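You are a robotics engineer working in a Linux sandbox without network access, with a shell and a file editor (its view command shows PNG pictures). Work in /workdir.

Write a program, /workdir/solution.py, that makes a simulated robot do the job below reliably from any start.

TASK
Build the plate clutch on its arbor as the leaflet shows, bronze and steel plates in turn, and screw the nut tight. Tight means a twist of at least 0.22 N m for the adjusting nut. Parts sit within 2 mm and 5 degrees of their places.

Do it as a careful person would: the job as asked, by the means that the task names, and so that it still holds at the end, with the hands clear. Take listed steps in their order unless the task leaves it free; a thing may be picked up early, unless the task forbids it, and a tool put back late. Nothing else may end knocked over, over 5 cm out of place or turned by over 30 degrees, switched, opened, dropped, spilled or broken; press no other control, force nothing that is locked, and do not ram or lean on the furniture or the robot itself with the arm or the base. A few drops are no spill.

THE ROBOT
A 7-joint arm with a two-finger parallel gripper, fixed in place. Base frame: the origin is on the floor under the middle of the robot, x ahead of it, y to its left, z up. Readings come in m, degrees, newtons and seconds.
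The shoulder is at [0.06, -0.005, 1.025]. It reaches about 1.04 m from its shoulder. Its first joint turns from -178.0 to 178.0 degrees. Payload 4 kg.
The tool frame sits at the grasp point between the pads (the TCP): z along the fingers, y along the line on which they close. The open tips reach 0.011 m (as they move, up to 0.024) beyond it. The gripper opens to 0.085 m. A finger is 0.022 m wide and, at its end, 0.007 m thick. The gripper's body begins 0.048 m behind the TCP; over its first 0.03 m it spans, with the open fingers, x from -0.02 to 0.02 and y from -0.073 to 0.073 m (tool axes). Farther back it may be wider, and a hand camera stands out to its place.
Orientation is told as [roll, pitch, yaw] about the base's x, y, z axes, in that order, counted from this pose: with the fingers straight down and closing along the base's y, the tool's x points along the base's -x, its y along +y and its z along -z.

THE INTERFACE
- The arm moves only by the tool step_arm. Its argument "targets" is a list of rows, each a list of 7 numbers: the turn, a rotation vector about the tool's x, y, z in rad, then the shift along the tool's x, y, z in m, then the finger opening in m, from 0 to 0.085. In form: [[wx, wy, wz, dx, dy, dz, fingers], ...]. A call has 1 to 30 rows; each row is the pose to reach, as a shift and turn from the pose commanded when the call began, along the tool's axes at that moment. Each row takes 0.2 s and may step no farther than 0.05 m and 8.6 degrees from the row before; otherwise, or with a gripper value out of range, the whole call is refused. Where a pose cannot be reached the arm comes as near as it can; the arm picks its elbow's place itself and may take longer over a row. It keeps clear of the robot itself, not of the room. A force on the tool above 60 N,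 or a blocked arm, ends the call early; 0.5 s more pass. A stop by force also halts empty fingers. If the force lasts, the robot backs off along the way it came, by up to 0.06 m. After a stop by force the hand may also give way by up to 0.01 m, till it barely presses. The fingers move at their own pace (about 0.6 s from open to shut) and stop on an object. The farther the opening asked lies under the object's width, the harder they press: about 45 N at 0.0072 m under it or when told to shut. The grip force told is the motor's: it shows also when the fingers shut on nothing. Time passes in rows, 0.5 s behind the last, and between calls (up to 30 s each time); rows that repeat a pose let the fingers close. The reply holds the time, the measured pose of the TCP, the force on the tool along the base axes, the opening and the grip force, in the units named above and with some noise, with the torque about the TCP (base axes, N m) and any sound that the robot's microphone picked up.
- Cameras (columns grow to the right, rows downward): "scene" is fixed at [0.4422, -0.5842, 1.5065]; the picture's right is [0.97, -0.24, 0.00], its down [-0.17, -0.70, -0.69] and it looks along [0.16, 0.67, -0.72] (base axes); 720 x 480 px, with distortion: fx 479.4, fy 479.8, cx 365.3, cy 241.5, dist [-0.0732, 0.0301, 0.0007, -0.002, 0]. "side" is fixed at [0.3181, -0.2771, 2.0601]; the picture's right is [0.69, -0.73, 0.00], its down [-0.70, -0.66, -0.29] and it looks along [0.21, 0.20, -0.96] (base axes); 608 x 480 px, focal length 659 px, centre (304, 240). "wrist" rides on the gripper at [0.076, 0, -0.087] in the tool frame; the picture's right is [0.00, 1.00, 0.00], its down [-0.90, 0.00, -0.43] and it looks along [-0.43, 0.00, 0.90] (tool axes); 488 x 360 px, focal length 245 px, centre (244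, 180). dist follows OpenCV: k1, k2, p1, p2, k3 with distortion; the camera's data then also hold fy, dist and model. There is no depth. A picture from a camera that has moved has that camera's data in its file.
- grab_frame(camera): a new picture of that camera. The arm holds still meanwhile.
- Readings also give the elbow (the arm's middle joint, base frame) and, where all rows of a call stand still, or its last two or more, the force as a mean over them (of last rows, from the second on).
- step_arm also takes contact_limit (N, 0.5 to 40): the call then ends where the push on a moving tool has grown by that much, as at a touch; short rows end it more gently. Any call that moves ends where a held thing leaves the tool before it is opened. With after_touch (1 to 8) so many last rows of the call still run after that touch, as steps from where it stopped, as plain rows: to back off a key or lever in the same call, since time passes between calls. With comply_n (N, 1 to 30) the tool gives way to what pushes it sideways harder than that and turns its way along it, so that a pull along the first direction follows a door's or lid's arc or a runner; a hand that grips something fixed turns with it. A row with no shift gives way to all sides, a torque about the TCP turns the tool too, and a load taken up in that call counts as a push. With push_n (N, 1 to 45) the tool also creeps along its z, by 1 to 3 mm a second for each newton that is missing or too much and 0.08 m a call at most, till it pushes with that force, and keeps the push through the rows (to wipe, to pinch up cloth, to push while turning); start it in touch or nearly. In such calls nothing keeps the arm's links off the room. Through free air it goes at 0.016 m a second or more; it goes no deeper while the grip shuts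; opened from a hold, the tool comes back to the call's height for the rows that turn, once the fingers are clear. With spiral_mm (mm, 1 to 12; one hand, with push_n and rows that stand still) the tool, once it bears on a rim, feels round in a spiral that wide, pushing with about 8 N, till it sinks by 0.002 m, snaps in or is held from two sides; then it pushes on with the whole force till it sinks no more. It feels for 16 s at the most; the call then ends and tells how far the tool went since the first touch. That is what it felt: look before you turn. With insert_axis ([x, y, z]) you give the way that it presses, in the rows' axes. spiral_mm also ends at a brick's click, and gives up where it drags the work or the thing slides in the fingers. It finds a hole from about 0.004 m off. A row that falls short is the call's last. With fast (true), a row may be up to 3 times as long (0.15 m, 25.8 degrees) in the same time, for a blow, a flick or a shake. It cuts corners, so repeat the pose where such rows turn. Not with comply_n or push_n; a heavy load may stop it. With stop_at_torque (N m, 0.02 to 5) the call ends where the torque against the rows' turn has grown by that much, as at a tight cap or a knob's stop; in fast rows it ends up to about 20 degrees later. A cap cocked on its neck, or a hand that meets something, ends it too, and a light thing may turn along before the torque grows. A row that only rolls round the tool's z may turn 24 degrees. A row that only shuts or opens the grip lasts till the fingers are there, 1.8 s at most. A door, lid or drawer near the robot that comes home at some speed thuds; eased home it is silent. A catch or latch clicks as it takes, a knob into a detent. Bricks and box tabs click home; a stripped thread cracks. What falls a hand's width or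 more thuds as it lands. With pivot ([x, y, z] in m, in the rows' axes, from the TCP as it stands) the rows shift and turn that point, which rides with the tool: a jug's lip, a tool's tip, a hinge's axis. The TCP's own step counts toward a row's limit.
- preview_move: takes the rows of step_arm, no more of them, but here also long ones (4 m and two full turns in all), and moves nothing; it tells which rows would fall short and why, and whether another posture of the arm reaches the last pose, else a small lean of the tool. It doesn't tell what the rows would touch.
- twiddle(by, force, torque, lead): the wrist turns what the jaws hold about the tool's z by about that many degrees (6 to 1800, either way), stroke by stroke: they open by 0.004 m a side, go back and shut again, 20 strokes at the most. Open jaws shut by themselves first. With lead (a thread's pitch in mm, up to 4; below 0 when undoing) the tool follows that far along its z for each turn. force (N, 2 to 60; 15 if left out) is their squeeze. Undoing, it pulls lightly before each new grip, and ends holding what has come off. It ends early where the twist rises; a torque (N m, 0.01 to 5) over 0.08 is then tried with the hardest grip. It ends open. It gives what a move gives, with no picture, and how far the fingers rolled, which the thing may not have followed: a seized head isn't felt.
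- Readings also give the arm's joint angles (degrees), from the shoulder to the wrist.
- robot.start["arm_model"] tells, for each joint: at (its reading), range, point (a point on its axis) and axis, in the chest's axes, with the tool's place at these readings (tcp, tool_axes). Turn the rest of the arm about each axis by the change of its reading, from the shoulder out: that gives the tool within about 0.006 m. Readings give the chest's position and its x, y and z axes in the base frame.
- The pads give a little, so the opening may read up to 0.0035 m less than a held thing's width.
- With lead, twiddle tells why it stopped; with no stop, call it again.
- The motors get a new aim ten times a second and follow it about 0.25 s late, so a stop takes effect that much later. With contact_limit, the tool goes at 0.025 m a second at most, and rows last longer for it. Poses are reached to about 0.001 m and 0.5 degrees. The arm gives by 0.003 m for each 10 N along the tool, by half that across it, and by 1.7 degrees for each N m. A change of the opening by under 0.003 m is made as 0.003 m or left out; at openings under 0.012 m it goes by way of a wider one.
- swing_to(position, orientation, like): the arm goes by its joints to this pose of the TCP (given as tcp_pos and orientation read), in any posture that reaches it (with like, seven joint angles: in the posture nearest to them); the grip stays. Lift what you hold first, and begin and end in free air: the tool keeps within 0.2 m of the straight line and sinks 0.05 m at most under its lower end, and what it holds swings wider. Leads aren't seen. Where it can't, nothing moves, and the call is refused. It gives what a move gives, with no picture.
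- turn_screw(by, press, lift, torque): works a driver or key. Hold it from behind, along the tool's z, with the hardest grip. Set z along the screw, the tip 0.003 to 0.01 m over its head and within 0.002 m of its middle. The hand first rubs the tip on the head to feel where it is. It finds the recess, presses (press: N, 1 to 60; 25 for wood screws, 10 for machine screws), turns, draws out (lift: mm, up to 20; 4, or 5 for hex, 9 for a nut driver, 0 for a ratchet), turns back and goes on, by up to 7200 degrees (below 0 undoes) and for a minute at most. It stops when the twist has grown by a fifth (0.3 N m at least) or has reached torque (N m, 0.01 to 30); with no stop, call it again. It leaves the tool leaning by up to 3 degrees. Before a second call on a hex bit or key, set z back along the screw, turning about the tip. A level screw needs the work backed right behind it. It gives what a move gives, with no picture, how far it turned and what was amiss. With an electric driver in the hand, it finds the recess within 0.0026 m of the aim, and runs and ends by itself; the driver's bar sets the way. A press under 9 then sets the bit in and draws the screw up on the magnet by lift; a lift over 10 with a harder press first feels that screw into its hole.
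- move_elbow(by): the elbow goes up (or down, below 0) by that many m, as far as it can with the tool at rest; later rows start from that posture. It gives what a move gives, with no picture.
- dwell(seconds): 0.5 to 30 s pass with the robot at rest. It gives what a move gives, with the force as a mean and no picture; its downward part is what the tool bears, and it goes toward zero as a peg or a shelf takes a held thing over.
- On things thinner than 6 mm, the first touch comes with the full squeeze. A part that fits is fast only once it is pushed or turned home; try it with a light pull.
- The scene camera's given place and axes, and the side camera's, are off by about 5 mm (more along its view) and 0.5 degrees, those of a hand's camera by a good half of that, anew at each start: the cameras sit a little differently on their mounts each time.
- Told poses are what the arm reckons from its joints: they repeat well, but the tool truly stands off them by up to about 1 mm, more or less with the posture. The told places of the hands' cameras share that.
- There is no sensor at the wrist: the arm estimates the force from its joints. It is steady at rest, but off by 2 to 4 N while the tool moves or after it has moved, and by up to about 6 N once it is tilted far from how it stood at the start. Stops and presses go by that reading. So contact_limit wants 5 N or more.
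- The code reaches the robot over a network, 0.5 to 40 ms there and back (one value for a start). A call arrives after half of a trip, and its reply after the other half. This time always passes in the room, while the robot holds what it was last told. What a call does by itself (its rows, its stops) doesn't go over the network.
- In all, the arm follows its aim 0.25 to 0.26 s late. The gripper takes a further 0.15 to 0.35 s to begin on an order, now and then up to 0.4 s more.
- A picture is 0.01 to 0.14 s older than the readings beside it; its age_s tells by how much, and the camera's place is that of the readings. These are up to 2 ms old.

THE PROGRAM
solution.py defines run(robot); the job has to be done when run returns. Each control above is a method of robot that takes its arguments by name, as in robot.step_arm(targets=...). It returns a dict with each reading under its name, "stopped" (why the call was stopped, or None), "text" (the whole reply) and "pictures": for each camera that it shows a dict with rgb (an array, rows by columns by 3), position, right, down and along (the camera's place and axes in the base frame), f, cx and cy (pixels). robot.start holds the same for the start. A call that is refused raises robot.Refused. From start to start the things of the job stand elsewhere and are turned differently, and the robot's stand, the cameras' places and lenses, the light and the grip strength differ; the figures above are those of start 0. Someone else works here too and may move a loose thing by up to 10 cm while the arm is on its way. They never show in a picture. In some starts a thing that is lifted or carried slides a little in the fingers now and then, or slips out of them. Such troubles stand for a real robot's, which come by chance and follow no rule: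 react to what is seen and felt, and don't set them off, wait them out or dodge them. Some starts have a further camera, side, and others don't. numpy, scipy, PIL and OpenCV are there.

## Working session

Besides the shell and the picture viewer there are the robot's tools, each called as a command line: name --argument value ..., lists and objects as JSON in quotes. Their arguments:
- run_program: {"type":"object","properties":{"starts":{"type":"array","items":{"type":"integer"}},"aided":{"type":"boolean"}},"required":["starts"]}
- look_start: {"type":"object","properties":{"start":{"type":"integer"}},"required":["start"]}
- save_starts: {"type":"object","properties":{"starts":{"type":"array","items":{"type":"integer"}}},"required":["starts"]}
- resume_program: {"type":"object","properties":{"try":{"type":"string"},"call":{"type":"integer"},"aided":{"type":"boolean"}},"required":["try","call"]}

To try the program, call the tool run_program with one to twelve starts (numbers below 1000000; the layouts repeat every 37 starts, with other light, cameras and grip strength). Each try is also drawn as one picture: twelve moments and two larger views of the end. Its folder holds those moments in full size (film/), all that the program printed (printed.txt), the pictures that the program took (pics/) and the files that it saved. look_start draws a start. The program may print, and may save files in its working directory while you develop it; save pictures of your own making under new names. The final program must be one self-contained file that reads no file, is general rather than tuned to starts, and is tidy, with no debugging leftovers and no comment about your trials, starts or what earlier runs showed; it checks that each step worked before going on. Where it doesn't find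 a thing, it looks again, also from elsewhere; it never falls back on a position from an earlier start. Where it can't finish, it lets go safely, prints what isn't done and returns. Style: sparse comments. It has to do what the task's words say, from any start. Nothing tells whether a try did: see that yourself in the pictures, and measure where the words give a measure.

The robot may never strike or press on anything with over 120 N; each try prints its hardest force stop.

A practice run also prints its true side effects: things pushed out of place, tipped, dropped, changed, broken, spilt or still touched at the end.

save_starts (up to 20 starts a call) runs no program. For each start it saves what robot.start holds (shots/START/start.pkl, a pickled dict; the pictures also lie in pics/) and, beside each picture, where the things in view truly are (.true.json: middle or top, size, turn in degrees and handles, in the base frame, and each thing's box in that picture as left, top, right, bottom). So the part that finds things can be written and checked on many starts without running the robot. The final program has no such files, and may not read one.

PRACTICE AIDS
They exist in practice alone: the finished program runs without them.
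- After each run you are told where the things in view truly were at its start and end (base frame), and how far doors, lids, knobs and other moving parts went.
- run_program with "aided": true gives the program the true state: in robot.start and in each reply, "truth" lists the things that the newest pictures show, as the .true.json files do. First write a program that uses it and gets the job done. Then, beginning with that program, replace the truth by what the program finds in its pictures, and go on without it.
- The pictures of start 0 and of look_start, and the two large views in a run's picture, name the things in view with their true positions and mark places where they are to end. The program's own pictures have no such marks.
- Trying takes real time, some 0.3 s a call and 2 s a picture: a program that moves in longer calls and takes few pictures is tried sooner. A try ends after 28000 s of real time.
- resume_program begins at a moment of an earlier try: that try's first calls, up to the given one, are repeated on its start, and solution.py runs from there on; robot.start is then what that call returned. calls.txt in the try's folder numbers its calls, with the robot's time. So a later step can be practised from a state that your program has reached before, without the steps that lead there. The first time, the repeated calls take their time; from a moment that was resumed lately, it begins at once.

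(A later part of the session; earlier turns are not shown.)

```bash
cd /workdir; python3 lg.py 044 | grep -v "^survey" | cut -c1-175 | head -150
```

```text
== 044_start44
washer grip #13 score 0.85  moved [3.0, -0.7, -2.1] [0.0, -0.1, -0.0] err [1.1, 0.5, 0.6] yaw 0.0 tilt 0.2/1
hub MISHAP in pick the fingers missed it t126 p[718.5, -150.0, 776.5] h-28 l39 F[0.9, -0.5, 0.1] o0.0
hub EXAMINE #27 hub ( (0.53), [724.7, -84.1, 739.2], 'err [-0.3, 0.9, -0.8] yaw 0.3 tilt 0.0/0')
hub ASIDE [708.8, 162.0, 739.2]
bronze inspect #42 None
bronze EXAMINE #51 bronze plate ( (0.8), [560.5, -50.7, 739.2], 'err [0.5, 0.3, -0.8] yaw 0.2 tilt 0.0/0')
bronze stop:  row 3: the held thing left the tool 348 p[559.5, -50.6, 779.8] h21 l0 F[2.3, -0.1, -0.1] o31.7
bronze EXAMINE #61 bronze plate ( (0.75), [560.8, -53.6, 739.2], 'err [0.8, 1.4, -0.8] yaw -0.0 tilt 0.0/0')
bronze inspect #71 None
bronze EXAMINE #80 bronze plate ( (0.72), [568.5, -2.7, 745.6], 'err [0.2, 1.0, -0.4] yaw -0.6 tilt 12.5/167')
bronze stop:  row 1: the held thing left the tool 519 p[628.7, 60.9, 836.3] h-0 l12 F[1.1, 0.2, 2.1] o47.3
bronze sink True [-0.2, -0.5, 3.8] [0.1, -0.2, -0.0]
bronze MISHAP in lower it slipped out of the fingers t519 p[628.7, 60.9, 836.3] h-0 l12 F[1.1, 0.2, 2.1] o47.3
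bronze EXAMINE #85 bronze plate ( (0.71), [627.4, 51.4, 808.9], 'err [0.4, 0.4, -2.1] yaw -0.1 tilt 0.0/178')
steel  EXAMINE #92 steel plate ( (0.6), [625.3, 60.7, 804.3], 'err [-0.3, 1.3, -0.8] yaw 0.6 tilt 17.1/19')
steel  stop:  row 1: the held thing left the tool 603 p[617.2, 64.3, 836.3] h-83 l15 F[-3.8, 1.6, 5.6] o24.0
steel  MISHAP in pick the fingers missed it t603 p[617.2, 64.3, 836.3] h-83 l15 F[-3.8, 1.6, 5.6] o24.0
steel  EXAMINE #96 steel plate ( (0.65), [625.8, 60.7, 803.4], 'err [0.3, 0.7, -1.7] yaw 1.2 tilt 16.0/19')
steel  grip #98 score 0.68  moved [-0.2, -0.6, 0.5] [-0.0, -5.9, -0.4] err [-0.3, 0.5, -3.3] yaw -0.8 tilt 5.7/4
steel  ASIDE [516.8, 90.0, 739.2]
adjust EXAMINE #115 adjusting nut ( (0.77), [625.1, 60.8, 827.1], 'err [0.1, 0.8, -1.4] yaw 0.0 tilt 0.0/0')
grip 21.3 twiddle 910.0 900.0 540.0 218.0?218.0 the grip shut on nothing t1061 p[623.8, 55.3, 859.1] h press idle -0.05 [21.0] 80.7/0.29x6/[15.0] 80.6/0.36x5/[14.0] 80.4/0.32x
== 044_start45
hub grip #18 score 0.58  moved [-0.2, 0.7, -0.0] [0.0, -0.0, -0.5] err [0.7, -0.3, -2.6] yaw 0.2 tilt 0.1/0
bronze stop:  row 1: the held thing left the tool 146 p[681.1, 58.3, 795.0] h22 l0 F[-1.6, 0.1, -1.3] o46.5
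bronze EXAMINE #29 bronze plate ( (0.77), [680.3, 150.3, 757.2], 'err [0.3, 0.3, -1.8] yaw -0.1 tilt 0.0/0')
bronze EXAMINE #33 bronze plate ( (0.72), [726.7, -132.0, 808.8], 'err [0.7, -0.0, -2.2] yaw 0.6 tilt 0.0/2')
bronze MISHAP in pick the fingers missed it t217 p[728.6, -131.8, 837.5] h4 l1 F[0.7, 1.9, 7.9] o24.1
bronze EXAMINE #37 bronze plate ( (0.76), [724.2, -146.5, 808.2], 'err [1.2, 0.5, -2.8] yaw -0.2 tilt 0.0/2')
bronze SPIRAL  row 3: it sank and bears again, or is held from two sides 257 p[724.1, -140.6, 795.4] h-0 l2 F[-1.2, 0.6, 0.0] o58.0
bronze MISHAP in pick the fingers missed it t306 p[693.0, 10.0, 770.6] h-72 l0 F[-1.9, -0.4, 1.9] o0.0
bronze EXAMINE #53 bronze plate ( (0.75), [772.4, 58.2, 757.2], 'err [0.4, 0.2, -1.8] yaw -0.0 tilt 0.0/0')
bronze MISHAP in pick the fingers missed it t412 p[658.3, 5.4, 769.3] h10 l0 F[0.2, 0.1, -1.2] o0.0
bronze EXAMINE #69 bronze plate ( (0.82), [659.1, -0.0, 738.2], 'err [0.1, -0.0, -1.8] yaw 0.4 tilt 0.0/0')
bronze MISHAP in pick the fingers missed it t454 p[660.6, 1.8, 768.4] h-82 l15 F[-1.8, -0.9, 11.7] o0.0
bronze EXAMINE #79 bronze plate ( (0.83), [675.4, -0.7, 738.2], 'err [0.4, 0.3, -1.8] yaw -0.5 tilt 0.0/0')
bronze inspect #83 None
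bronze EXAMINE #92 bronze plate ( (0.81), [733.8, -53.4, 738.2], 'err [0.8, 0.6, -1.8] yaw -0.1 tilt 0.0/180')
bronze stop:  row 6: the held thing left the tool 565 p[728.1, -98.9, 858.7] h41 l0 F[-1.2, 1.1, -0.7] o0.0
bronze inspect #96 None
bronze EXAMINE #105 bronze plate ( (0.8), [695.8, -53.5, 738.2], 'err [0.8, 0.5, -1.8] yaw -0.2 tilt 0.0/0')
bronze MISHAP in pick the fingers missed it t615 p[698.4, -53.7, 766.3] h103 l0 F[-1.5, -1.6, 7.8] o0.0
bronze EXAMINE #115 bronze plate ( (0.81), [704.3, -52.2, 738.2], 'err [0.3, -0.2, -1.8] yaw -0.3 tilt 0.0/0')
bronze stop:  row 1: the held thing left the tool 671 p[724.3, -139.8, 833.3] h-0 l1 F[-1.3, 0.8, 0.7] o46.5
bronze sink True [-0.1, -0.1, 0.0] [0.1, -0.6, -0.0]
bronze MISHAP in lower it slipped out of the fingers t671 p[724.3, -139.8, 833.3] h-0 l1 F[-1.3, 0.8, 0.7] o46.5
steel  inspect #122 None
steel  EXAMINE #131 steel plate ( (0.87), [729.3, -226.7, 738.2], 'err [0.3, 0.3, -1.8] yaw -0.5 tilt 0.0/180')
bronze inspect #138 None
bronze EXAMINE #147 bronze plate ( (0.75), [690.2, -246.2, 738.2], 'err [1.2, -0.2, -1.8] yaw 0.1 tilt 0.0/180')
thrust inspect #156 None
thrust EXAMINE #165 thrust collar ( (0.57), [717.8, -215.5, 738.2], 'err [0.8, -0.5, -1.8] yaw 0.0 tilt 0.0/180')
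adjust inspect #172 None
adjust EXAMINE #181 adjusting nut ( (0.6), [807.0, -164.9, 738.2], 'err [1.0, 0.1, -1.3] yaw 0.0 tilt 0.0/180')
adjust MISHAP in pick the fingers met something on the way down t1014 p[798.2, -174.2, 804.8] h45 l51 F[-2.8, 0.6, 0.2] o42.8
adjust EXAMINE #191 adjusting nut ( (0.53), [807.3, -164.6, 738.2], 'err [1.3, 0.4, -1.3] yaw 0.0 tilt 0.0/180')
adjust MISHAP in pick the fingers met something on the way down t1051 p[803.9, -152.7, 810.5] h-75 l54 F[0.0, -1.6, 1.2] o42.8
adjust EXAMINE #201 adjusting nut ( (0.69), [806.8, -164.8, 738.2], 'err [0.8, 0.2, -1.3] yaw 0.0 tilt 0.0/180')
adjust MISHAP in pick the fingers met something on the way down t1091 p[798.9, -173.8, 804.6] h45 l51 F[-1.6, -0.6, 1.5] o43.1
adjust EXAMINE #211 adjusting nut ( (0.72), [806.9, -164.7, 738.2], 'err [0.9, 0.3, -1.3] yaw 0.0 tilt 0.0/180')
adjust MISHAP in pick the fingers met something on the way down t1128 p[804.0, -152.2, 810.8] h-75 l54 F[0.0, -0.8, -0.1] o43.7
adjust EXAMINE #221 adjusting nut ( (0.63), [807.0, -164.7, 738.2], 'err [1.0, 0.3, -1.3] yaw 0.0 tilt 0.0/180')
adjust MISHAP in pick the fingers met something on the way down t1166 p[798.9, -173.2, 804.4] h45 l51 F[0.2, 0.8, 0.3] o42.8
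adjust EXAMINE #231 adjusting nut ( (0.65), [806.9, -164.6, 738.2], 'err [0.9, 0.4, -1.3] yaw 0.0 tilt 0.0/180')
adjust MISHAP in pick the fingers met something on the way down t1204 p[799.5, -162.9, 783.0] h-15 l33 F[-1.1, 0.8, -1.6] o50.1
adjust EXAMINE #241 adjusting nut ( (0.67), [807.0, -164.6, 738.2], 'err [1.0, 0.4, -1.3] yaw 0.0 tilt 0.0/180')
adjust MISHAP in pick the fingers met something on the way down t1242 p[803.8, -153.2, 810.7] h-75 l54 F[-1.0, -0.7, 1.1] o43.7
adjust EXAMINE #251 adjusting nut ( (0.65), [806.9, -164.9, 738.2], 'err [0.9, 0.1, -1.3] yaw 0.0 tilt 0.0/180')
adjust MISHAP in pick the fingers met something on the way down t1278 p[799.0, -173.5, 804.7] h45 l51 F[-1.3, 0.0, 1.3] o43.1
adjust EXAMINE #261 adjusting nut ( (0.71), [806.8, -164.6, 738.2], 'err [0.8, 0.4, -1.3] yaw 0.0 tilt 0.0/180')
adjust MISHAP in pick the fingers met something on the way down t1316 p[799.8, -162.3, 782.7] h-15 l33 F[-2.0, 0.5, -0.5] o50.4
grip 41.6 twiddle press
== 044_start46
steel  inspect #32 None
steel  EXAMINE #41 steel plate ( (0.87), [688.3, -120.0, 739.2], 'err [1.3, -0.0, -0.8] yaw 1.1 tilt 0.0/180')
steel  MISHAP in pick the fingers missed it t300 p[685.6, -126.2, 769.8] h48 l27 F[0.6, -1.7, 7.5] o0.0
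steel  EXAMINE #51 steel plate ( (0.87), [694.5, -121.7, 739.2], 'err [1.5, -0.7, -0.8] yaw 1.1 tilt 0.0/180')
steel  MISHAP in pick the fingers missed it t347 p[691.6, -127.0, 769.8] h48 l24 F[-1.9, 0.0, 5.8] o0.0
steel  EXAMINE #61 steel plate ( (0.89), [697.3, -119.2, 739.2], '')
steel  ASIDE [568.3, -34.5, 739.2]
bronze EXAMINE #70 bronze plate ( (0.71), [673.1, -46.2, 808.6], 'err [1.1, -0.2, -2.4] yaw 0.2 tilt 0.0/0')
bronze EXAMINE #80 bronze plate ( (0.69), [684.4, -39.9, 809.6], 'err [1.4, -0.9, -1.4] yaw 0.3 tilt 0.0/2')
adjust EXAMINE #93 adjusting nut ( (0.71), [676.4, -40.1, 826.2], 'err [1.4, -0.1, -2.3] yaw 0.0 tilt 0.0/0')
grip 43.5 twiddle 910.0 753.0! press idle 0.06 [-141.0] 80.5/0.38x3/[-141.0] 80.5/0.33x5/[-141.0] 80.6/0.31x5/[-141.0]
== 044_start47
hub MISHAP in pick the fingers missed it t120 p[717.9, 38.1, 777.9] h15 l0 F[-1.2, 1.4, -2.3] o0.0
hub EXAMINE #27 hub ( (0.56), [670.8, 63.8, 739.5], 'err [-1.2, 0.8, -0.5] yaw -0.7 tilt 0.0/0')
bronze inspect #40 None
bronze EXAMINE #49 bronze plate ( (0.65), [641.6, -171.5, 739.5], 'err [-1.4, 1.5, -4.5] yaw -0.2 tilt 0.0/172')
bronze MISHAP in pick the fingers met something on the way down t309 p[641.1, -170.6, 773.7] h-50 l27 F[0.8, 1.8, 1.2] o67.3
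bronze EXAMINE #59 bronze plate ( (0.63), [641.3, -171.7, 743.4], 'err [-1.5, 1.3, -0.7] yaw -0.1 tilt 7.5/172')
bronze MISHAP in pick the fingers missed it t352 p[638.0, -165.2, 769.7] h-50 l25 F[0.8, 0.7, 8.9] o0.0
bronze TRUE_DRUM #61 [-175.0] t368 p[573.1, -139.1, 862.2] h-45 l0 F[-0.2, 0.9, -2.8] o67.6
bronze EXAMINE #69 bronze plate ( (0.79), [653.8, -158.5, 739.5], 'err [-1.2, 0.5, -0.5] yaw 0.4 tilt 0.0/180')
bronze MISHAP in pick the fingers missed it t403 p[655.7, -158.6, 767.6] h39 l0 F[1.1, 3.0, 6.8] o0.0
bronze EXAMINE #79 bronze plate ( (0.79), [664.9, -170.6, 739.5], 'err [-1.1, 1.4, -0.5] yaw 0.1 tilt 0.0/180')
bronze MISHAP in pick the fingers missed it t443 p[666.4, -171.7, 768.6] h36 l6 F[1.4, 1.4, 6.8] o0.0
bronze EXAMINE #89 bronze plate ( (0.78), [683.6, -189.8, 739.5], 'err [-1.4, 0.2, -0.5] yaw -0.1 tilt 0.0/180')
bronze MISHAP in pick the fingers missed it t485 p[681.7, -191.4, 769.4] h36 l18 F[-0.4, 1.5, 7.3] o0.0
bronze EXAMINE #99 bronze plate ( (0.76), [697.5, -197.7, 739.5], 'err [-1.5, 1.3, -0.5] yaw -0.1 tilt 0.0/180')
bronze MISHAP in pick the fingers missed it t527 p[694.7, -201.4, 769.9] h40 l27 F[2.0, -0.1, 5.3] o0.0
bronze EXAMINE #109 bronze plate ( (0.77), [711.7, -206.3, 739.5], 'err [-1.3, 0.7, -0.5] yaw 0.2 tilt 0.0/180')
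bronze MISHAP in pick the fingers missed it t574 p[709.7, -209.7, 769.8] h41 l27 F[1.1, 1.0, 5.5] o0.0
bronze EXAMINE #119 bronze plate ( (0.74), [728.0, -214.6, 739.5], 'err [-2.0, 1.4, -0.5] yaw -0.0 tilt 0.0/180')
bronze MISHAP in pick the fingers missed it t619 p[725.2, -219.5, 769.9] h42 l27 F[0.6, 2.4, 5.6] o0.0
bronze EXAMINE #129 bronze plate ( (0.74), [740.1, -220.9, 739.5], 'err [-0.9, 1.1, -0.5] yaw 0.1 tilt 0.0/180')
bronze ASIDE [465.5, -133.9, 739.5]
grip 30.8 twiddle press
== 044_start54
hub inspect #21 None
hub EXAMINE #42 toppled hub ( (0.44), [839.3, -207.4, 739.7], 'err [1.3, 0.6, -0.3] yaw -89.4 tilt 0.0/90')
grip 43.5 twiddle press
== 044_start60
drum MISHAP in pick the fingers missed it t98 p[409.2, -18.3, 765.2] h-38 l6 F[0.3, 0.3, 10.2] o0.0
drum EXAMINE #23 drum ( (0.67), [398.3, -89.2, 739.6], 'err [-0.7, -0.2, 0.1] yaw 0.3 tilt 0.0/0')
drum inspect #27 None
drum EXAMINE #35 drum ( (0.52), [581.5, -165.1, 743.5], 'err [-0.7, -0.8, -1.3] yaw -0.2 tilt 9.5/9')
bronze inspect #44 None
bronze EXAMINE #53 bronze plate ( (0.82), [560.6, -178.2, 739.6], 'err [-0.4, -0.2, -0.4] yaw -0.4 tilt 0.0/180')
bronze MISHAP in pick the fingers missed it t308 p[562.6, -179.0, 768.3] h57 l3 F[-0.9, -0.1, 13.5] o0.0
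bronze EXAMINE #63 bronze plate ( (0.84), [583.8, -191.1, 739.6], 'err [-0.2, -0.1, -0.4] yaw 0.1 tilt 0.0/180')
bronze inspect #66 (0.41, [-0.6, 0.1, 0.0], 0.1, 'err [0.1, -0.3, -0.4] yaw 0.1 tilt 0.0/180')
steel  EXAMINE #76 steel plate ( (0.68), [574.7, -90.4, 804.3], 'err [-0.6, -0.4, -0.8] yaw 1.8 tilt 19.5/22')
steel  ASIDE [466.7, -84.5, 739.6]
bronze EXAMINE #91 bronze plate ( (0.69), [574.6, -97.5, 809.2], 'err [-0.4, -0.5, -1.8] yaw -0.5 tilt 0.0/2')
pressu inspect #98 None
pressu EXAMINE #107 pressure plate ( (0.78), [418.7, -86.5, 739.6], 'err [-0.3, -0.5, 0.1] yaw 0.3 tilt 0.0/180')
grip 27.9 twiddle 930.0 750.0 511.0 675.0 409.0! press idle 0.04 [-39.0] 80.6/0.41x7/[-51.0] 80.5/0.41x7/[-51.0]
== 044_start61
washer inspect #15 None
grip 26.5 twiddle press
== 044_start62
bronze inspect #42 None
grip 41.7 twiddle press
sink sd [0.3  0.37 0.4  0.2  0.19 0.18] mean [ 0.01 -0.08 -0.18  0.03 -0.03  0.01]
```

```bash
cd /workdir; ls; wc -l src/*; cat src/a_head* src/b_shape*
```

```text
cal.pkl
cal0.py
dev.py
e1.py
e2.py
e3.py
ed.py
ex1.py
geo.py
inj.py
lg.py
lib0.py
m1.py
m2.py
m3.py
mk.sh
mkr.py
pics
runs
sh.py
shots
show.py
solution.py
src
start0
t1.py
t10.py
t11.py
t12.py
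t13.py
t14.pkl
t14.py
t15.py
t16.py
t17.py
t18.py
t19.py
t2.py
t20.py
t21.py
t22.py
t3.py
t4.py
t5.py
t6.py
t7.py
t8.py
t9.py
tail_i.py
tail_log.py
tail_r.py
tail_survey.py
tail_t.py
v
   76 src/a_head.py
  188 src/b_shape.py
  135 src/c_view.py
  183 src/d_find.py
  175 src/e_plan.py
  147 src/f_arm.py
  458 src/g_job.py
   11 src/h_run.py
 1373 total
"""Builds the plate clutch on its arbor and screws the adjusting nut tight."""
from dataclasses import dataclass, field

import cv2
import numpy as np
from scipy import ndimage
from scipy.spatial.transform import Rotation

MM = 0.001
UP = np.array([0.0, 0.0, 1.0])
HAND_DOWN = np.diag([1.0, -1.0, -1.0])


class Trouble(Exception):
    """The job cannot go on."""


class Mishap(Exception):
    """A part is not where it should be; it has to be looked for and taken anew."""


def unit(v):
    return v / np.maximum(np.linalg.norm(v, axis=-1, keepdims=True), 1e-12)


def turn(axis, degrees):
    return Rotation.from_euler(axis, degrees, degrees=True).as_matrix()


def spin(vector):
    return Rotation.from_rotvec(vector).as_matrix()


def rotation_vector(R):
    return Rotation.from_matrix(R).as_rotvec()


def wrap(angle, period):
    return (angle + period / 2) % period - period / 2


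@dataclass
class Pose:
    p: np.ndarray
    R: np.ndarray = field(default_factory=lambda: np.eye(3))

    def __matmul__(self, other):
        return Pose(self(other.p), self.R @ other.R)

    def __call__(self, points):
        return np.asarray(points) @ self.R.T + self.p

    def inverse(self):
        return Pose(-self.R.T @ self.p, self.R.T)

    def shifted(self, by):
        return Pose(self.p + by, self.R)

    def raised(self, by):
        return self.shifted(by * UP)

    def nudged(self, x):
        return self @ Pose(np.asarray(x[:3]), spin(x[3:6]))

    @property
    def yaw(self):
        return np.degrees(np.arctan2(self.R[1, 0] - self.R[0, 1], self.R[0, 0] + self.R[1, 1]))

    @property
    def tilt(self):
        return np.degrees(np.arccos(min(1.0, abs(self.R[2, 2]))))


def level(x, y, z, yaw=0.0):
    return Pose(np.array([x, y, z], float), turn("z", yaw))


# ---------------------------------------------------------------- shapes (given in mm)

def polygon(corners, radius, start=0.0):
    a = np.radians(start + np.arange(corners) * 360 / corners)
    return radius * np.c_[np.cos(a), np.sin(a)]


def circle(radius):
    return polygon(int(np.clip(radius * 3, 24, 72)), radius)


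def hexagon(across_flats, start=0.0):
    return polygon(6, across_flats / np.sqrt(3), start)


def rounded_box(half_x, half_y, radius):
    arcs = polygon(16, radius)
    signs = [(1, 1), (-1, 1), (-1, -1), (1, -1)]
    return np.vstack([arcs[np.arange(4 * k, 4 * k + 5) % 16] + np.multiply(s, (half_x - radius, half_y - radius))
                      for k, s in enumerate(signs)])


def on_diagonals(outline):
    return [outline @ turn("z", 45 + 90 * k)[:2, :2].T for k in range(4)]


def notched_disc(radius, width, depth):
    edge = np.arcsin(width / 2 / radius)
    a = np.linspace(edge, np.pi / 2 - edge, 14)
    notch = [(radius - depth, -width / 2), (radius - depth, width / 2)]
    return np.vstack(on_diagonals(np.vstack([notch, radius * np.c_[np.cos(a), np.sin(a)]])))


class Shape:
    """Points on the edges of upright prisms, with the two faces that meet at each."""

    def __init__(self):
        self.rows = np.zeros((0, 14))
        self.groups = 0

    def add(self, points, tangent, face_a, face_b, outline_only=False):
        columns = [np.broadcast_to(v, points.shape) for v in (points * MM, tangent, face_a, face_b)]
        tags = np.broadcast_to([outline_only, self.groups], (len(points), 2))
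        self.rows = np.vstack([self.rows, np.hstack(columns + [tags])])

    def rim(self, outline, z, cap=UP, hole=False, outline_only=False):
        for a, b in zip(outline, np.roll(outline, -1, axis=0)):
            count = max(1, round(np.linalg.norm(b - a) / 1.8))
            share = (np.arange(count)[:, None] + 0.5) / count
            tangent = unit(np.r_[b - a, 0])
            wall = np.cross(tangent, UP) * (-1 if hole else 1)
            self.add(np.c_[a + share * (b - a), np.full(count, z)], tangent, cap, wall, outline_only)
        self.groups += 1
        return self

    def walls(self, outline, low, high):
        heights = np.arange(low + 1.5, high - 1, 1.8)
        faces = unit(np.cross(np.c_[np.roll(outline, -1, axis=0) - outline, np.zeros(len(outline))], UP))
        for corner, a, b in zip(outline, np.roll(faces, 1, axis=0), faces):
            self.add(np.c_[np.tile(corner, (len(heights), 1)), heights], UP, a, b, a @ b > 0.8)
        self.groups += 1
        return self

    def ring(self, outline, bore, height, foot=None):
        self.rim(outline, height).rim(bore, height, hole=True)
        return self if foot is None else self.rim(outline, foot, -UP).walls(outline, foot, height)

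    def block(self, outline, low, high):
        return self.rim(outline, high, outline_only=True).rim(outline, low, -UP, outline_only=True)

    def moved(self, pose):
        directions = self.rows[:, 3:12].reshape(-1, 3, 3) @ pose.R.T
        self.rows = np.hstack([pose(self.rows[:, :3]), directions.reshape(-1, 9), self.rows[:, 12:]])
        return self

    def seen_from(self, eye):
        sight = unit(eye - self.rows[:, :3])
        a, b = ((sight * self.rows[:, k:k + 3]).sum(1) for k in (6, 9))
        return self.rows[np.where(self.rows[:, 12] > 0, a * b < 0, np.maximum(a, b) > 0.15)]


def arbor_shape():
    shape = Shape().block(rounded_box(41.2, 51.5, 5.5), 4, 7.6)
    for corner in [(34, 44), (-34, 44), (-34, -44), (34, -44)]:
        shape.block(hexagon(9.2, 30) + corner, 7.6, 12)
    shape.rim(circle(24), 22).rim(circle(26.8), 7.6, -UP)
    return shape.rim(polygon(40, 4), 90.7).walls(polygon(72, 4.9), 72, 89)


PRONGS = on_diagonals(np.array([(24.1, -4.4), (28.7, -4.4), (28.7, 4.4), (24.1, 4.4)]))


def drum_shape():
    shape = Shape().ring(circle(28.9), circle(9.1), 12, 0)
    for prong in PRONGS:
        shape.walls(prong, 14, 41)
    return shape


def prong_tips_shape():
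    shape = Shape()
    for prong in PRONGS:
        shape.walls(prong, 28, 43).rim(prong, 42)
    return shape


def upturned_nut_shape():
    shape = Shape().rim(circle(16.7), 11).rim(circle(16.7), 0, -UP).walls(circle(16.7), 0, 11)
    return shape.ring(circle(9.4), circle(5.5), 15)


def nut_on_edge_shape():
    shape = upturned_nut_shape().rim(circle(5.5), 0, -UP, hole=True)
    return shape.moved(Pose(MM * np.array([-5.5, 0, 17]), turn("y", 90)))


def toppled_hub_shape():
    outline = hexagon(21.8, 30)
    shape = Shape().rim(outline, 15.6).rim(outline, -15.6, -UP).walls(outline, -15.6, 15.6)
    return shape.moved(Pose(11 * MM * UP, turn("y", 90)))


@dataclass(eq=False)
class Kind:
    name: str
    shape: Shape
    colour: str
    width: float        # across the fingers
    bore: float
    face: float         # height of the ring-shaped top face
    height: float
    grip_height: float  # where the pads take it
    entry: float        # height over the table at which it enters its closest fit on the arbor
    period: float       # degrees of symmetry; 0 when round
    grip_step: float    # degrees between the ways in which it may be gripped
    most_lean: float    # of the hand that puts it on the arbor


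def kind(name, shape, colour, sizes, angles):
    return Kind(name, shape, colour, *np.multiply(sizes, MM), *angles)


ARBOR = arbor_shape()
PRONG_TIPS = prong_tips_shape()
WASHER = kind("washer", Shape().ring(circle(18.9), circle(8.7), 4), "brass", (38, 17, 4, 4, 2, 38), (0, 15, 28))
DRUM = kind("drum", drum_shape(), "dark", (58, 17, 12, 45, 6, 38), (90, 15, 20))
HUB = kind("hub", Shape().ring(hexagon(21.6), hexagon(13.6), 31, 1), "metal", (22, 14, 31, 32, 18, 69), (60, 60, 8))
BRONZE = kind("bronze plate", Shape().ring(notched_disc(29, 10.8, 5.7), circle(14), 4), "brass",
              (58, 28, 4, 4, 2, 71), (90, 90, 28))
STEEL = kind("steel plate", Shape().ring(circle(22.8), hexagon(23.5), 4), "metal", (46, 24, 4, 4, 2, 70), (60, 30, 15))
PRESSURE = kind("pressure plate", Shape().ring(circle(22.4), hexagon(24.2), 11, 0), "red",
                (46, 24, 11, 11, 6, 70), (60, 30, 15))
COLLAR = kind("thrust collar", Shape().ring(circle(18.9), circle(5.9), 4, 0), "dark", (38, 11, 4, 4, 2, 90), (0, 15, 28))
NUT = kind("adjusting nut", Shape().ring(circle(16.7), circle(5.5), 15, 4), "metal", (34, 11, 15, 15, 8, 90), (0, 15, 0))

TOPPLED_HUB = kind("toppled hub", toppled_hub_shape(), "metal", (24, 0, 22, 22, 11, 0), (180, 180, 90))
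NUT_BOSS = Shape().rim(circle(9.4), 15)
UPTURNED_NUT = kind("upturned nut", upturned_nut_shape(), "metal", (34, 11, 11, 15, 5.5, 0), (0, 15, 90))
NUT_ON_EDGE = kind("nut on edge", nut_on_edge_shape(), "metal", (34, 0, 34, 34, 17, 0), (360, 180, 90))
RIGHTS_TO = {TOPPLED_HUB: HUB, UPTURNED_NUT: NUT_ON_EDGE, NUT_ON_EDGE: NUT}


# ---------------------------------------------------------------- the hand (tool frame)

def tip_reach(opening):
    return MM * np.interp(opening / MM, [0, 22, 34, 46, 58, 66.5, 85], [24.6, 24.5, 23.4, 22, 19.7, 17.4, 11.1])


def slab(half_x, profile):
    return MM * np.array([(x, y, z) for x in (-half_x, half_x) for y, z in profile])


def box(x, half_y, z):
    return MM * np.array([(i, j, k) for i in x for j in (-half_y, half_y) for k in z])


HOUSINGS = [box((20, 100), 25, (-80, -115)), box((-55, 45), 45, (-80, -200)), box((-90, 90), 45, (-135, -175))]


def hand_solids(opening):
    """Corners of convex pieces that cover the fingers, their links and the palm."""
    y, z = opening / 2 / MM, tip_reach(opening) / MM
    pad = slab(11.5, [(y - 0.5, z), (y + 7.5, z), (y + 10, z - 40), (y - 0.5, z - 40)])
    links = slab(20, [(y + 3, z - 36), (y + 13, z - 33), (y + 28, z - 54), (62, -90), (20, -95), (8, -72)])
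    palm = slab(20, [(-40, -48), (40, -48), (40, -95), (-40, -95)])
    return [pad, pad * (1, -1, 1), links, links * (1, -1, 1), palm]
```

```bash
cd /workdir; cat src/e_plan* src/f_arm*
```

```text
# ---------------------------------------------------------------- room for the hand

SHOULDER = np.array([0.06, -0.005, 1.025])
UPPER_ARM, FOREARM, WRIST_BEHIND_TCP = 0.4208, 0.3144, 0.3095
WRIST_NEAREST, WRIST_REACH = 0.32, 0.722
MOST_WRIST_BEND = 106
RIGHTING_LEAN = 48  # of the hand that takes a part which is to get a quarter turn
BOARD_TOP = 10 * MM
CARRY_HEIGHT = 100 * MM
CELL = 3 * MM
LEVELS = MM * np.array([0, 5, 10, 16, 25, 40, 60, 80, 100, 125, 150, 180, 220])


def hand_axes(heading, lean=0.0):
    """At heading 0 the camera is on the far side; a lean above 0 points the fingers toward the camera's side."""
    return turn("z", heading) @ HAND_DOWN @ turn("y", lean)


def heading_of(R):
    return Pose(np.zeros(3), R @ HAND_DOWN).yaw


def bearing(point):
    return np.degrees(np.arctan2(point[1] - SHOULDER[1], point[0] - SHOULDER[0]))


def to_wrist(tool):
    return tool.p - WRIST_BEHIND_TCP * tool.R[:, 2] - SHOULDER


def stretch(tool):
    return np.linalg.norm(to_wrist(tool))


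def wrist_bend(tool):
    """The angle between forearm and hand, with the elbow up."""
    length, along = stretch(tool), unit(to_wrist(tool))
    dip = np.arccos(min(1.0, (length ** 2 + FOREARM ** 2 - UPPER_ARM ** 2) / (2 * length * FOREARM)))
    forearm = np.cos(dip) * along + np.sin(dip) * unit(along[2] * along - UP)
    return np.degrees(np.arccos(np.clip(forearm @ tool.R[:, 2], -1, 1)))


def in_reach(tool, lift):
    above = tool.raised(lift)
    return WRIST_NEAREST < stretch(tool) and stretch(above) < WRIST_REACH and wrist_bend(above) < MOST_WRIST_BEND


def apart(a, b):
    return np.linalg.norm(a[..., :2] - b[..., :2], axis=-1)


def lowest_tip(tool, opening):
    return tool(hand_solids(opening)[0])[:, 2].min()


class Terrain:
    """How high things may stand on the table: the space in front of any green pixel is empty."""

    def __init__(self, views, centre):
        self.corner = centre - (0.42, 0.57, 0)
        x, y = np.mgrid[0:0.9:CELL, 0:1.14:CELL]
        self.cells = self.corner + np.dstack([x, y, 0 * x])
        self.height = np.full(x.shape, 0.3)
        greens = [cv2.morphologyEx(view.colours["green"] * view.clear, cv2.MORPH_OPEN, np.ones((3, 3))) for view in views]
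        for height in LEVELS[::-1]:
            for view, green in zip(views, greens):
                self.height[lookup(green, view.project(self.cells + height * UP)) > 0.9] = height
        self.bare = self.height == 0
        self.height[np.cumsum(self.bare, axis=0) == 0] = 0
        self.height = np.minimum(self.height, np.maximum(ndimage.grey_opening(self.height, 7), 0.04))
        self.gaps = None

    def flatten(self, point, radius, height):
        near = apart(self.cells, point) < radius
        self.height[near] = np.minimum(self.height[near], height)
        self.gaps = None

    def surrounds(self, seen):
        """Whether the part stands in the open, unlike a print on the leaflet."""
        ring = abs(apart(self.cells, seen.pose.p) - seen.kind.width / 2 - 8 * MM) < CELL
        return ring.any() and (self.height[ring] <= BOARD_TOP).mean() > 0.3

    def crowding(self, points, margins, posts):
        """0 where all points keep their margins, 1 where one touches. Posts are rows of x, y, radius, top."""
        if self.gaps is None:
            distance = ndimage.distance_transform_edt
            self.gaps = CELL * np.array([distance(self.height <= h) - distance(self.height > h) for h in LEVELS])
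        z = points[:, 2] - margins + margins.min()
        layer = np.maximum(np.searchsorted(LEVELS, z - self.corner[2], "right") - 1, 0)
        index = np.c_[layer, (points - self.corner)[:, :2] / CELL]
        gap = ndimage.map_coordinates(self.gaps, index.T, order=1, mode="nearest")
        beside = np.where(z[:, None] > posts[:, 3], 1.0, apart(points[:, None], posts) - posts[:, 2])
        return max(0.0, (1 - np.minimum(gap, beside.min(1)) / margins).max())

    def free_spots(self, near, posts):
        """Roomy places on the bare table, each with its merit."""
        room = CELL * ndimage.distance_transform_edt(self.bare)
        for post in posts:
            room = np.minimum(room, apart(self.cells, post) - post[2])
        merit = np.minimum(room, 0.065) - 0.05 * apart(self.cells, near) - (apart(self.cells, SHOULDER) > 0.68)
        cells, merit = self.cells[::8, ::8].reshape(-1, 3), merit[::8, ::8].ravel()
        return [(cells[k], merit[k]) for k in np.argsort(-merit)[:60]]


def hand_points(opening):
    """Points all over the hand, and the margin that each should keep."""
    points = []
    for solid in hand_solids(opening) + HOUSINGS:
        a, b = np.triu_indices(len(solid), 1)
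        points += [solid] + [solid[a] + share * (solid[b] - solid[a]) for share in (0.2, 0.4, 0.6, 0.8)]
    points = np.vstack(points)
    return points, np.clip(3 * MM + 0.15 * (tip_reach(opening) - points[:, 2]), 3 * MM, 15 * MM)


def grasp_pose(seen, support, heading, lean):
    """The pads take the part by its sides and stay just off whatever it rests on."""
    R = hand_axes(heading, lean)
    contact = seen.pose((0, 0, seen.kind.grip_height)) + 10 * MM * R[2, 0] * R[:, 0]
    room = contact[2] - 11.5 * MM * R[2, 0] - support - 1.2 * MM
    return Pose(contact + R[:, 2] * (min(4.5 * MM, room / -R[2, 2]) - tip_reach(seen.kind.width)), R)


def best_lean(part):
    return RIGHTING_LEAN if part in RIGHTS_TO else 0


def plan_grasp(seen, support, terrain, posts, avoid):
    """The tool's pose and opening with the least lean and crowding, shunning the headings in avoid."""
    part = seen.kind
    options = []
    for heading in wrap(seen.pose.yaw + np.arange(0, 360, part.grip_step), 360):
        for lean in range(0, 58, 3):
            tool = grasp_pose(seen, support, heading, lean)
            if abs(heading) < 125 and in_reach(tool, terrain.corner[2] + CARRY_HEIGHT - support):
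                effort = abs(lean - best_lean(part)) / 8 + abs(heading) / 150 + 2 * (lean > part.most_lean)
                effort += 0.4 * (abs(wrap(heading - seen.pose.yaw, part.period or 1)) > 1)
                effort += 4 * abs(tool.R[:, 1] @ seen.pose.R[:, 2]) / np.sin(np.radians(20))
                effort += 3 * sum(abs(wrap(heading - bad, 180)) < 20 for bad in avoid)
                options.append((effort, tool))
    if not options:
        raise Trouble(f"the {part.name} is out of reach")
    shut = hand_points(part.width + 3 * MM)
    hands = [(part.width + play, hand_points(part.width + play), risk) for play, risk in [(16 * MM, 0), (9 * MM, 0.6)]]
    best = (np.inf, None, None)
    for effort, tool in sorted(options, key=lambda option: option[0]):
        if effort > best[0]:
            break
        for opening, opened, risk in hands:
            crowding = max(terrain.crowding(tool(points), margins, posts) for points, margins in (shut, opened))
            best = min(best, (effort + risk + 3 * crowding * (1 + crowding), tool, opening), key=lambda b: b[0])
    return best[1:]


def plan_rest(hold, terrain, posts, near):
    """A place on the table where the held part can be set down as it is held and taken again at the best lean."""
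    part = hold.kind
    points, margins = hand_points(part.width + 12 * MM)
    options = []
    for spot, merit in terrain.free_spots(near, posts):
        for heading in (0, 45, -45, 90, -90):
            place = level(*spot, heading - heading_of(hold.pose.R.T))
            cost = abs(heading) / 300 - 60 * merit
            for tool in (place @ hold.pose.inverse(),
                         grasp_pose(Sighting(part, place, 1.0), spot[2], heading, best_lean(part))):
                cost += 9 * (not in_reach(tool, CARRY_HEIGHT)) + 3 * terrain.crowding(tool(points), margins, posts)
            options.append((cost, place))
    return min(options, key=lambda option: option[0])[1]


def righted(hold):
    """The part in the fingers, described as what it becomes when the hand leans back by a quarter turn."""
    part = RIGHTS_TO[hold.kind]
    R = hand_axes(0, hold.pose.tilt - 90).T @ turn("z", 30 if part is HUB else 0)
    return Sighting(part, Pose(hold.pose((0, 0, hold.kind.grip_height)) - R[:, 2] * part.height / 2, R), hold.score)

# ---------------------------------------------------------------- the arm

CAMERA_ON_HAND = np.array([0.076, 0.0, -0.087])
WIDE_OPEN = 0.085
MOST_ROLL = 168
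HOME = Pose(np.array([0.54, 0.0, 1.05]), hand_axes(0))


class Arm:
    def __init__(self, robot):
        self.robot = robot
        self.mount = np.zeros(6)
        self.fingers = WIDE_OPEN
        self.take(robot.start)

    def take(self, reply):
        """Adopts a reply after which the commanded pose is the measured one."""
        self.reply = reply
        self.goal = self.tool
        return reply

    @property
    def tool(self):
        R = turn("xyz", self.reply["orientation"]) @ np.diag([-1.0, 1.0, -1.0])
        return Pose(np.array(self.reply["tcp_pos"], float), R)

    @property
    def force(self):
        return np.array(self.reply["ft_force"], float)

    @property
    def roll(self):
        return self.reply["joint angles"][-1]

    @property
    def contorted(self):
        _, _, upper_arm, _, forearm, wrist, _ = self.reply["joint angles"]
        return abs(upper_arm) > 60 or abs(forearm) > 90 or wrist < 0

    def unfold(self):
        """Swings home, into the posture with the elbow up and the wrist's joints in the middle of their range."""
        try:
            self.take(self.robot.swing_to(position=HOME.p.tolist(), orientation=[0, 0, 180],
                                          like=[0, 30, 0, 80, 0, 70, 0]))
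        except self.robot.Refused:
            self.move(self.goal.raised(max(0.0, HOME.p[2] - self.goal.p[2])))
        self.move(HOME, WIDE_OPEN)

    def path_to(self, target, step):
        """Even steps from the commanded pose that turn the wrist the way its joint allows."""
        first, last = self.roll + wrap(heading_of(self.goal.R) - self.roll, 360), heading_of(target.R)
        if abs(wrap(last - first, 360)) < 20:
            last = first + wrap(last - first, 360)
        leaning = turn("z", -first) @ self.goal.R
        bend = rotation_vector(leaning.T @ turn("z", -last) @ target.R)
        angle = abs(last - first) + np.degrees(np.linalg.norm(bend))
        count = int(max(np.linalg.norm(target.p - self.goal.p) / step, angle / 8)) + 1
        return [Pose(self.goal.p + s * (target.p - self.goal.p),
                     turn("z", first + s * (last - first)) @ leaning @ spin(s * bend))
                for s in np.arange(1, count + 1) / count]

    def follow(self, poses, **options):
        """Runs through the poses. Returns why it ended early, or None."""
        while poses:
            count = next((k for k, pose in enumerate(poses[:30])
                          if np.linalg.norm(rotation_vector(self.goal.R.T @ pose.R)) > 2.6), 30)
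            now, poses = poses[:count], poses[count:]
            steps = [self.goal.inverse() @ pose for pose in now]
            rows = [[*map(float, rotation_vector(s.R)), *map(float, s.p), float(self.fingers)] for s in steps]
            self.reply = self.robot.step_arm(targets=rows, **options)
            self.goal = now[-1]
            if self.reply["stopped"] or "out of reach" in self.reply["text"]:
                return self.take(self.reply)["stopped"] or "the arm fell short"
        return None

    def move(self, target, fingers=None, step=0.04, **options):
        if fingers is not None:
            self.fingers = min(fingers, WIDE_OPEN)
        return self.follow(self.path_to(target, step), **options)

    def reach(self, target, fingers=None, step=0.04):
        """A move that ends in free air, where the tool has to arrive."""
        for _ in range(2):
            stop = self.move(target, fingers, step)
            miss = target.inverse() @ self.tool
            if stop or (np.linalg.norm(miss.p) < 4 * MM and np.linalg.norm(rotation_vector(miss.R)) < 0.04):
                return stop
            self.take(self.reply)
        return "the arm fell short"

    def grip(self, fingers):
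        return self.move(self.goal, fingers)

    def trimmed(self, target):
        """The aim that takes away most of what the joints have left over."""
        twist = rotation_vector(target.R @ self.tool.R.T)
        return Pose(self.goal.p + 0.7 * (target.p - self.tool.p), spin(0.6 * twist) @ self.goal.R)

    def align(self, target, tries=2):
        stop = self.move(target, step=0.02)
        for _ in range(tries):
            miss = target.inverse() @ self.tool
            if stop or (abs(miss.p).max() < 0.4 * MM and np.linalg.norm(rotation_vector(miss.R)) < 0.009):
                break
            stop = self.move(self.trimmed(target))
        return stop

    def feel_down(self, depth, limit=9):
        """Goes straight down till something is felt. Returns why it stopped, or None."""
        return self.move(self.goal.raised(-depth), step=4 * MM, contact_limit=limit)

    def sink(self, target):
        """Feels down to the target in ever shorter legs, each of which steers back onto its upright line."""
        for height in MM * np.array([45, 33, 20, 10, 6, 3, 1.2, 0]):
            aim = self.trimmed(target)
            aim.p[2] = target.p[2] + height
            if aim.p[2] < self.goal.p[2]:
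                stop = self.move(aim, step=4 * MM, contact_limit=9)
                if stop:
                    return stop
        return None

    def feel_around(self):
        """Lets the held part search for the hole below it."""
        down = self.goal.R.T @ -UP
        self.take(self.robot.step_arm(targets=[[0, 0, 0, 0, 0, 0, self.fingers]] * 3, push_n=10, spiral_mm=3,
                                      insert_axis=down.tolist()))

    def holds(self, part):
        return abs(self.reply["opening"] - part.width) < 4.5 * MM

    def look(self):
        picture = self.robot.grab_frame(camera="wrist")["pictures"]["wrist"]
        return View(picture, self.mount, [self.tool(solid) for solid in hand_solids(self.reply["opening"])])

    def look_at(self, point, height=0.3):
        """A picture of the point from that far above it, with the hand leaning as its reach requires."""
        for lean in range(12, 60, 3):
            R = hand_axes(0.7 * bearing(point), lean)
            sight = R @ turn("y", -16) @ UP
            tool = Pose(point + sight * height / sight[2] - R @ CAMERA_ON_HAND, R)
            if stretch(tool) < WRIST_REACH - 0.01:
                break
        self.reach(tool, WIDE_OPEN)
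        return self.look()
```

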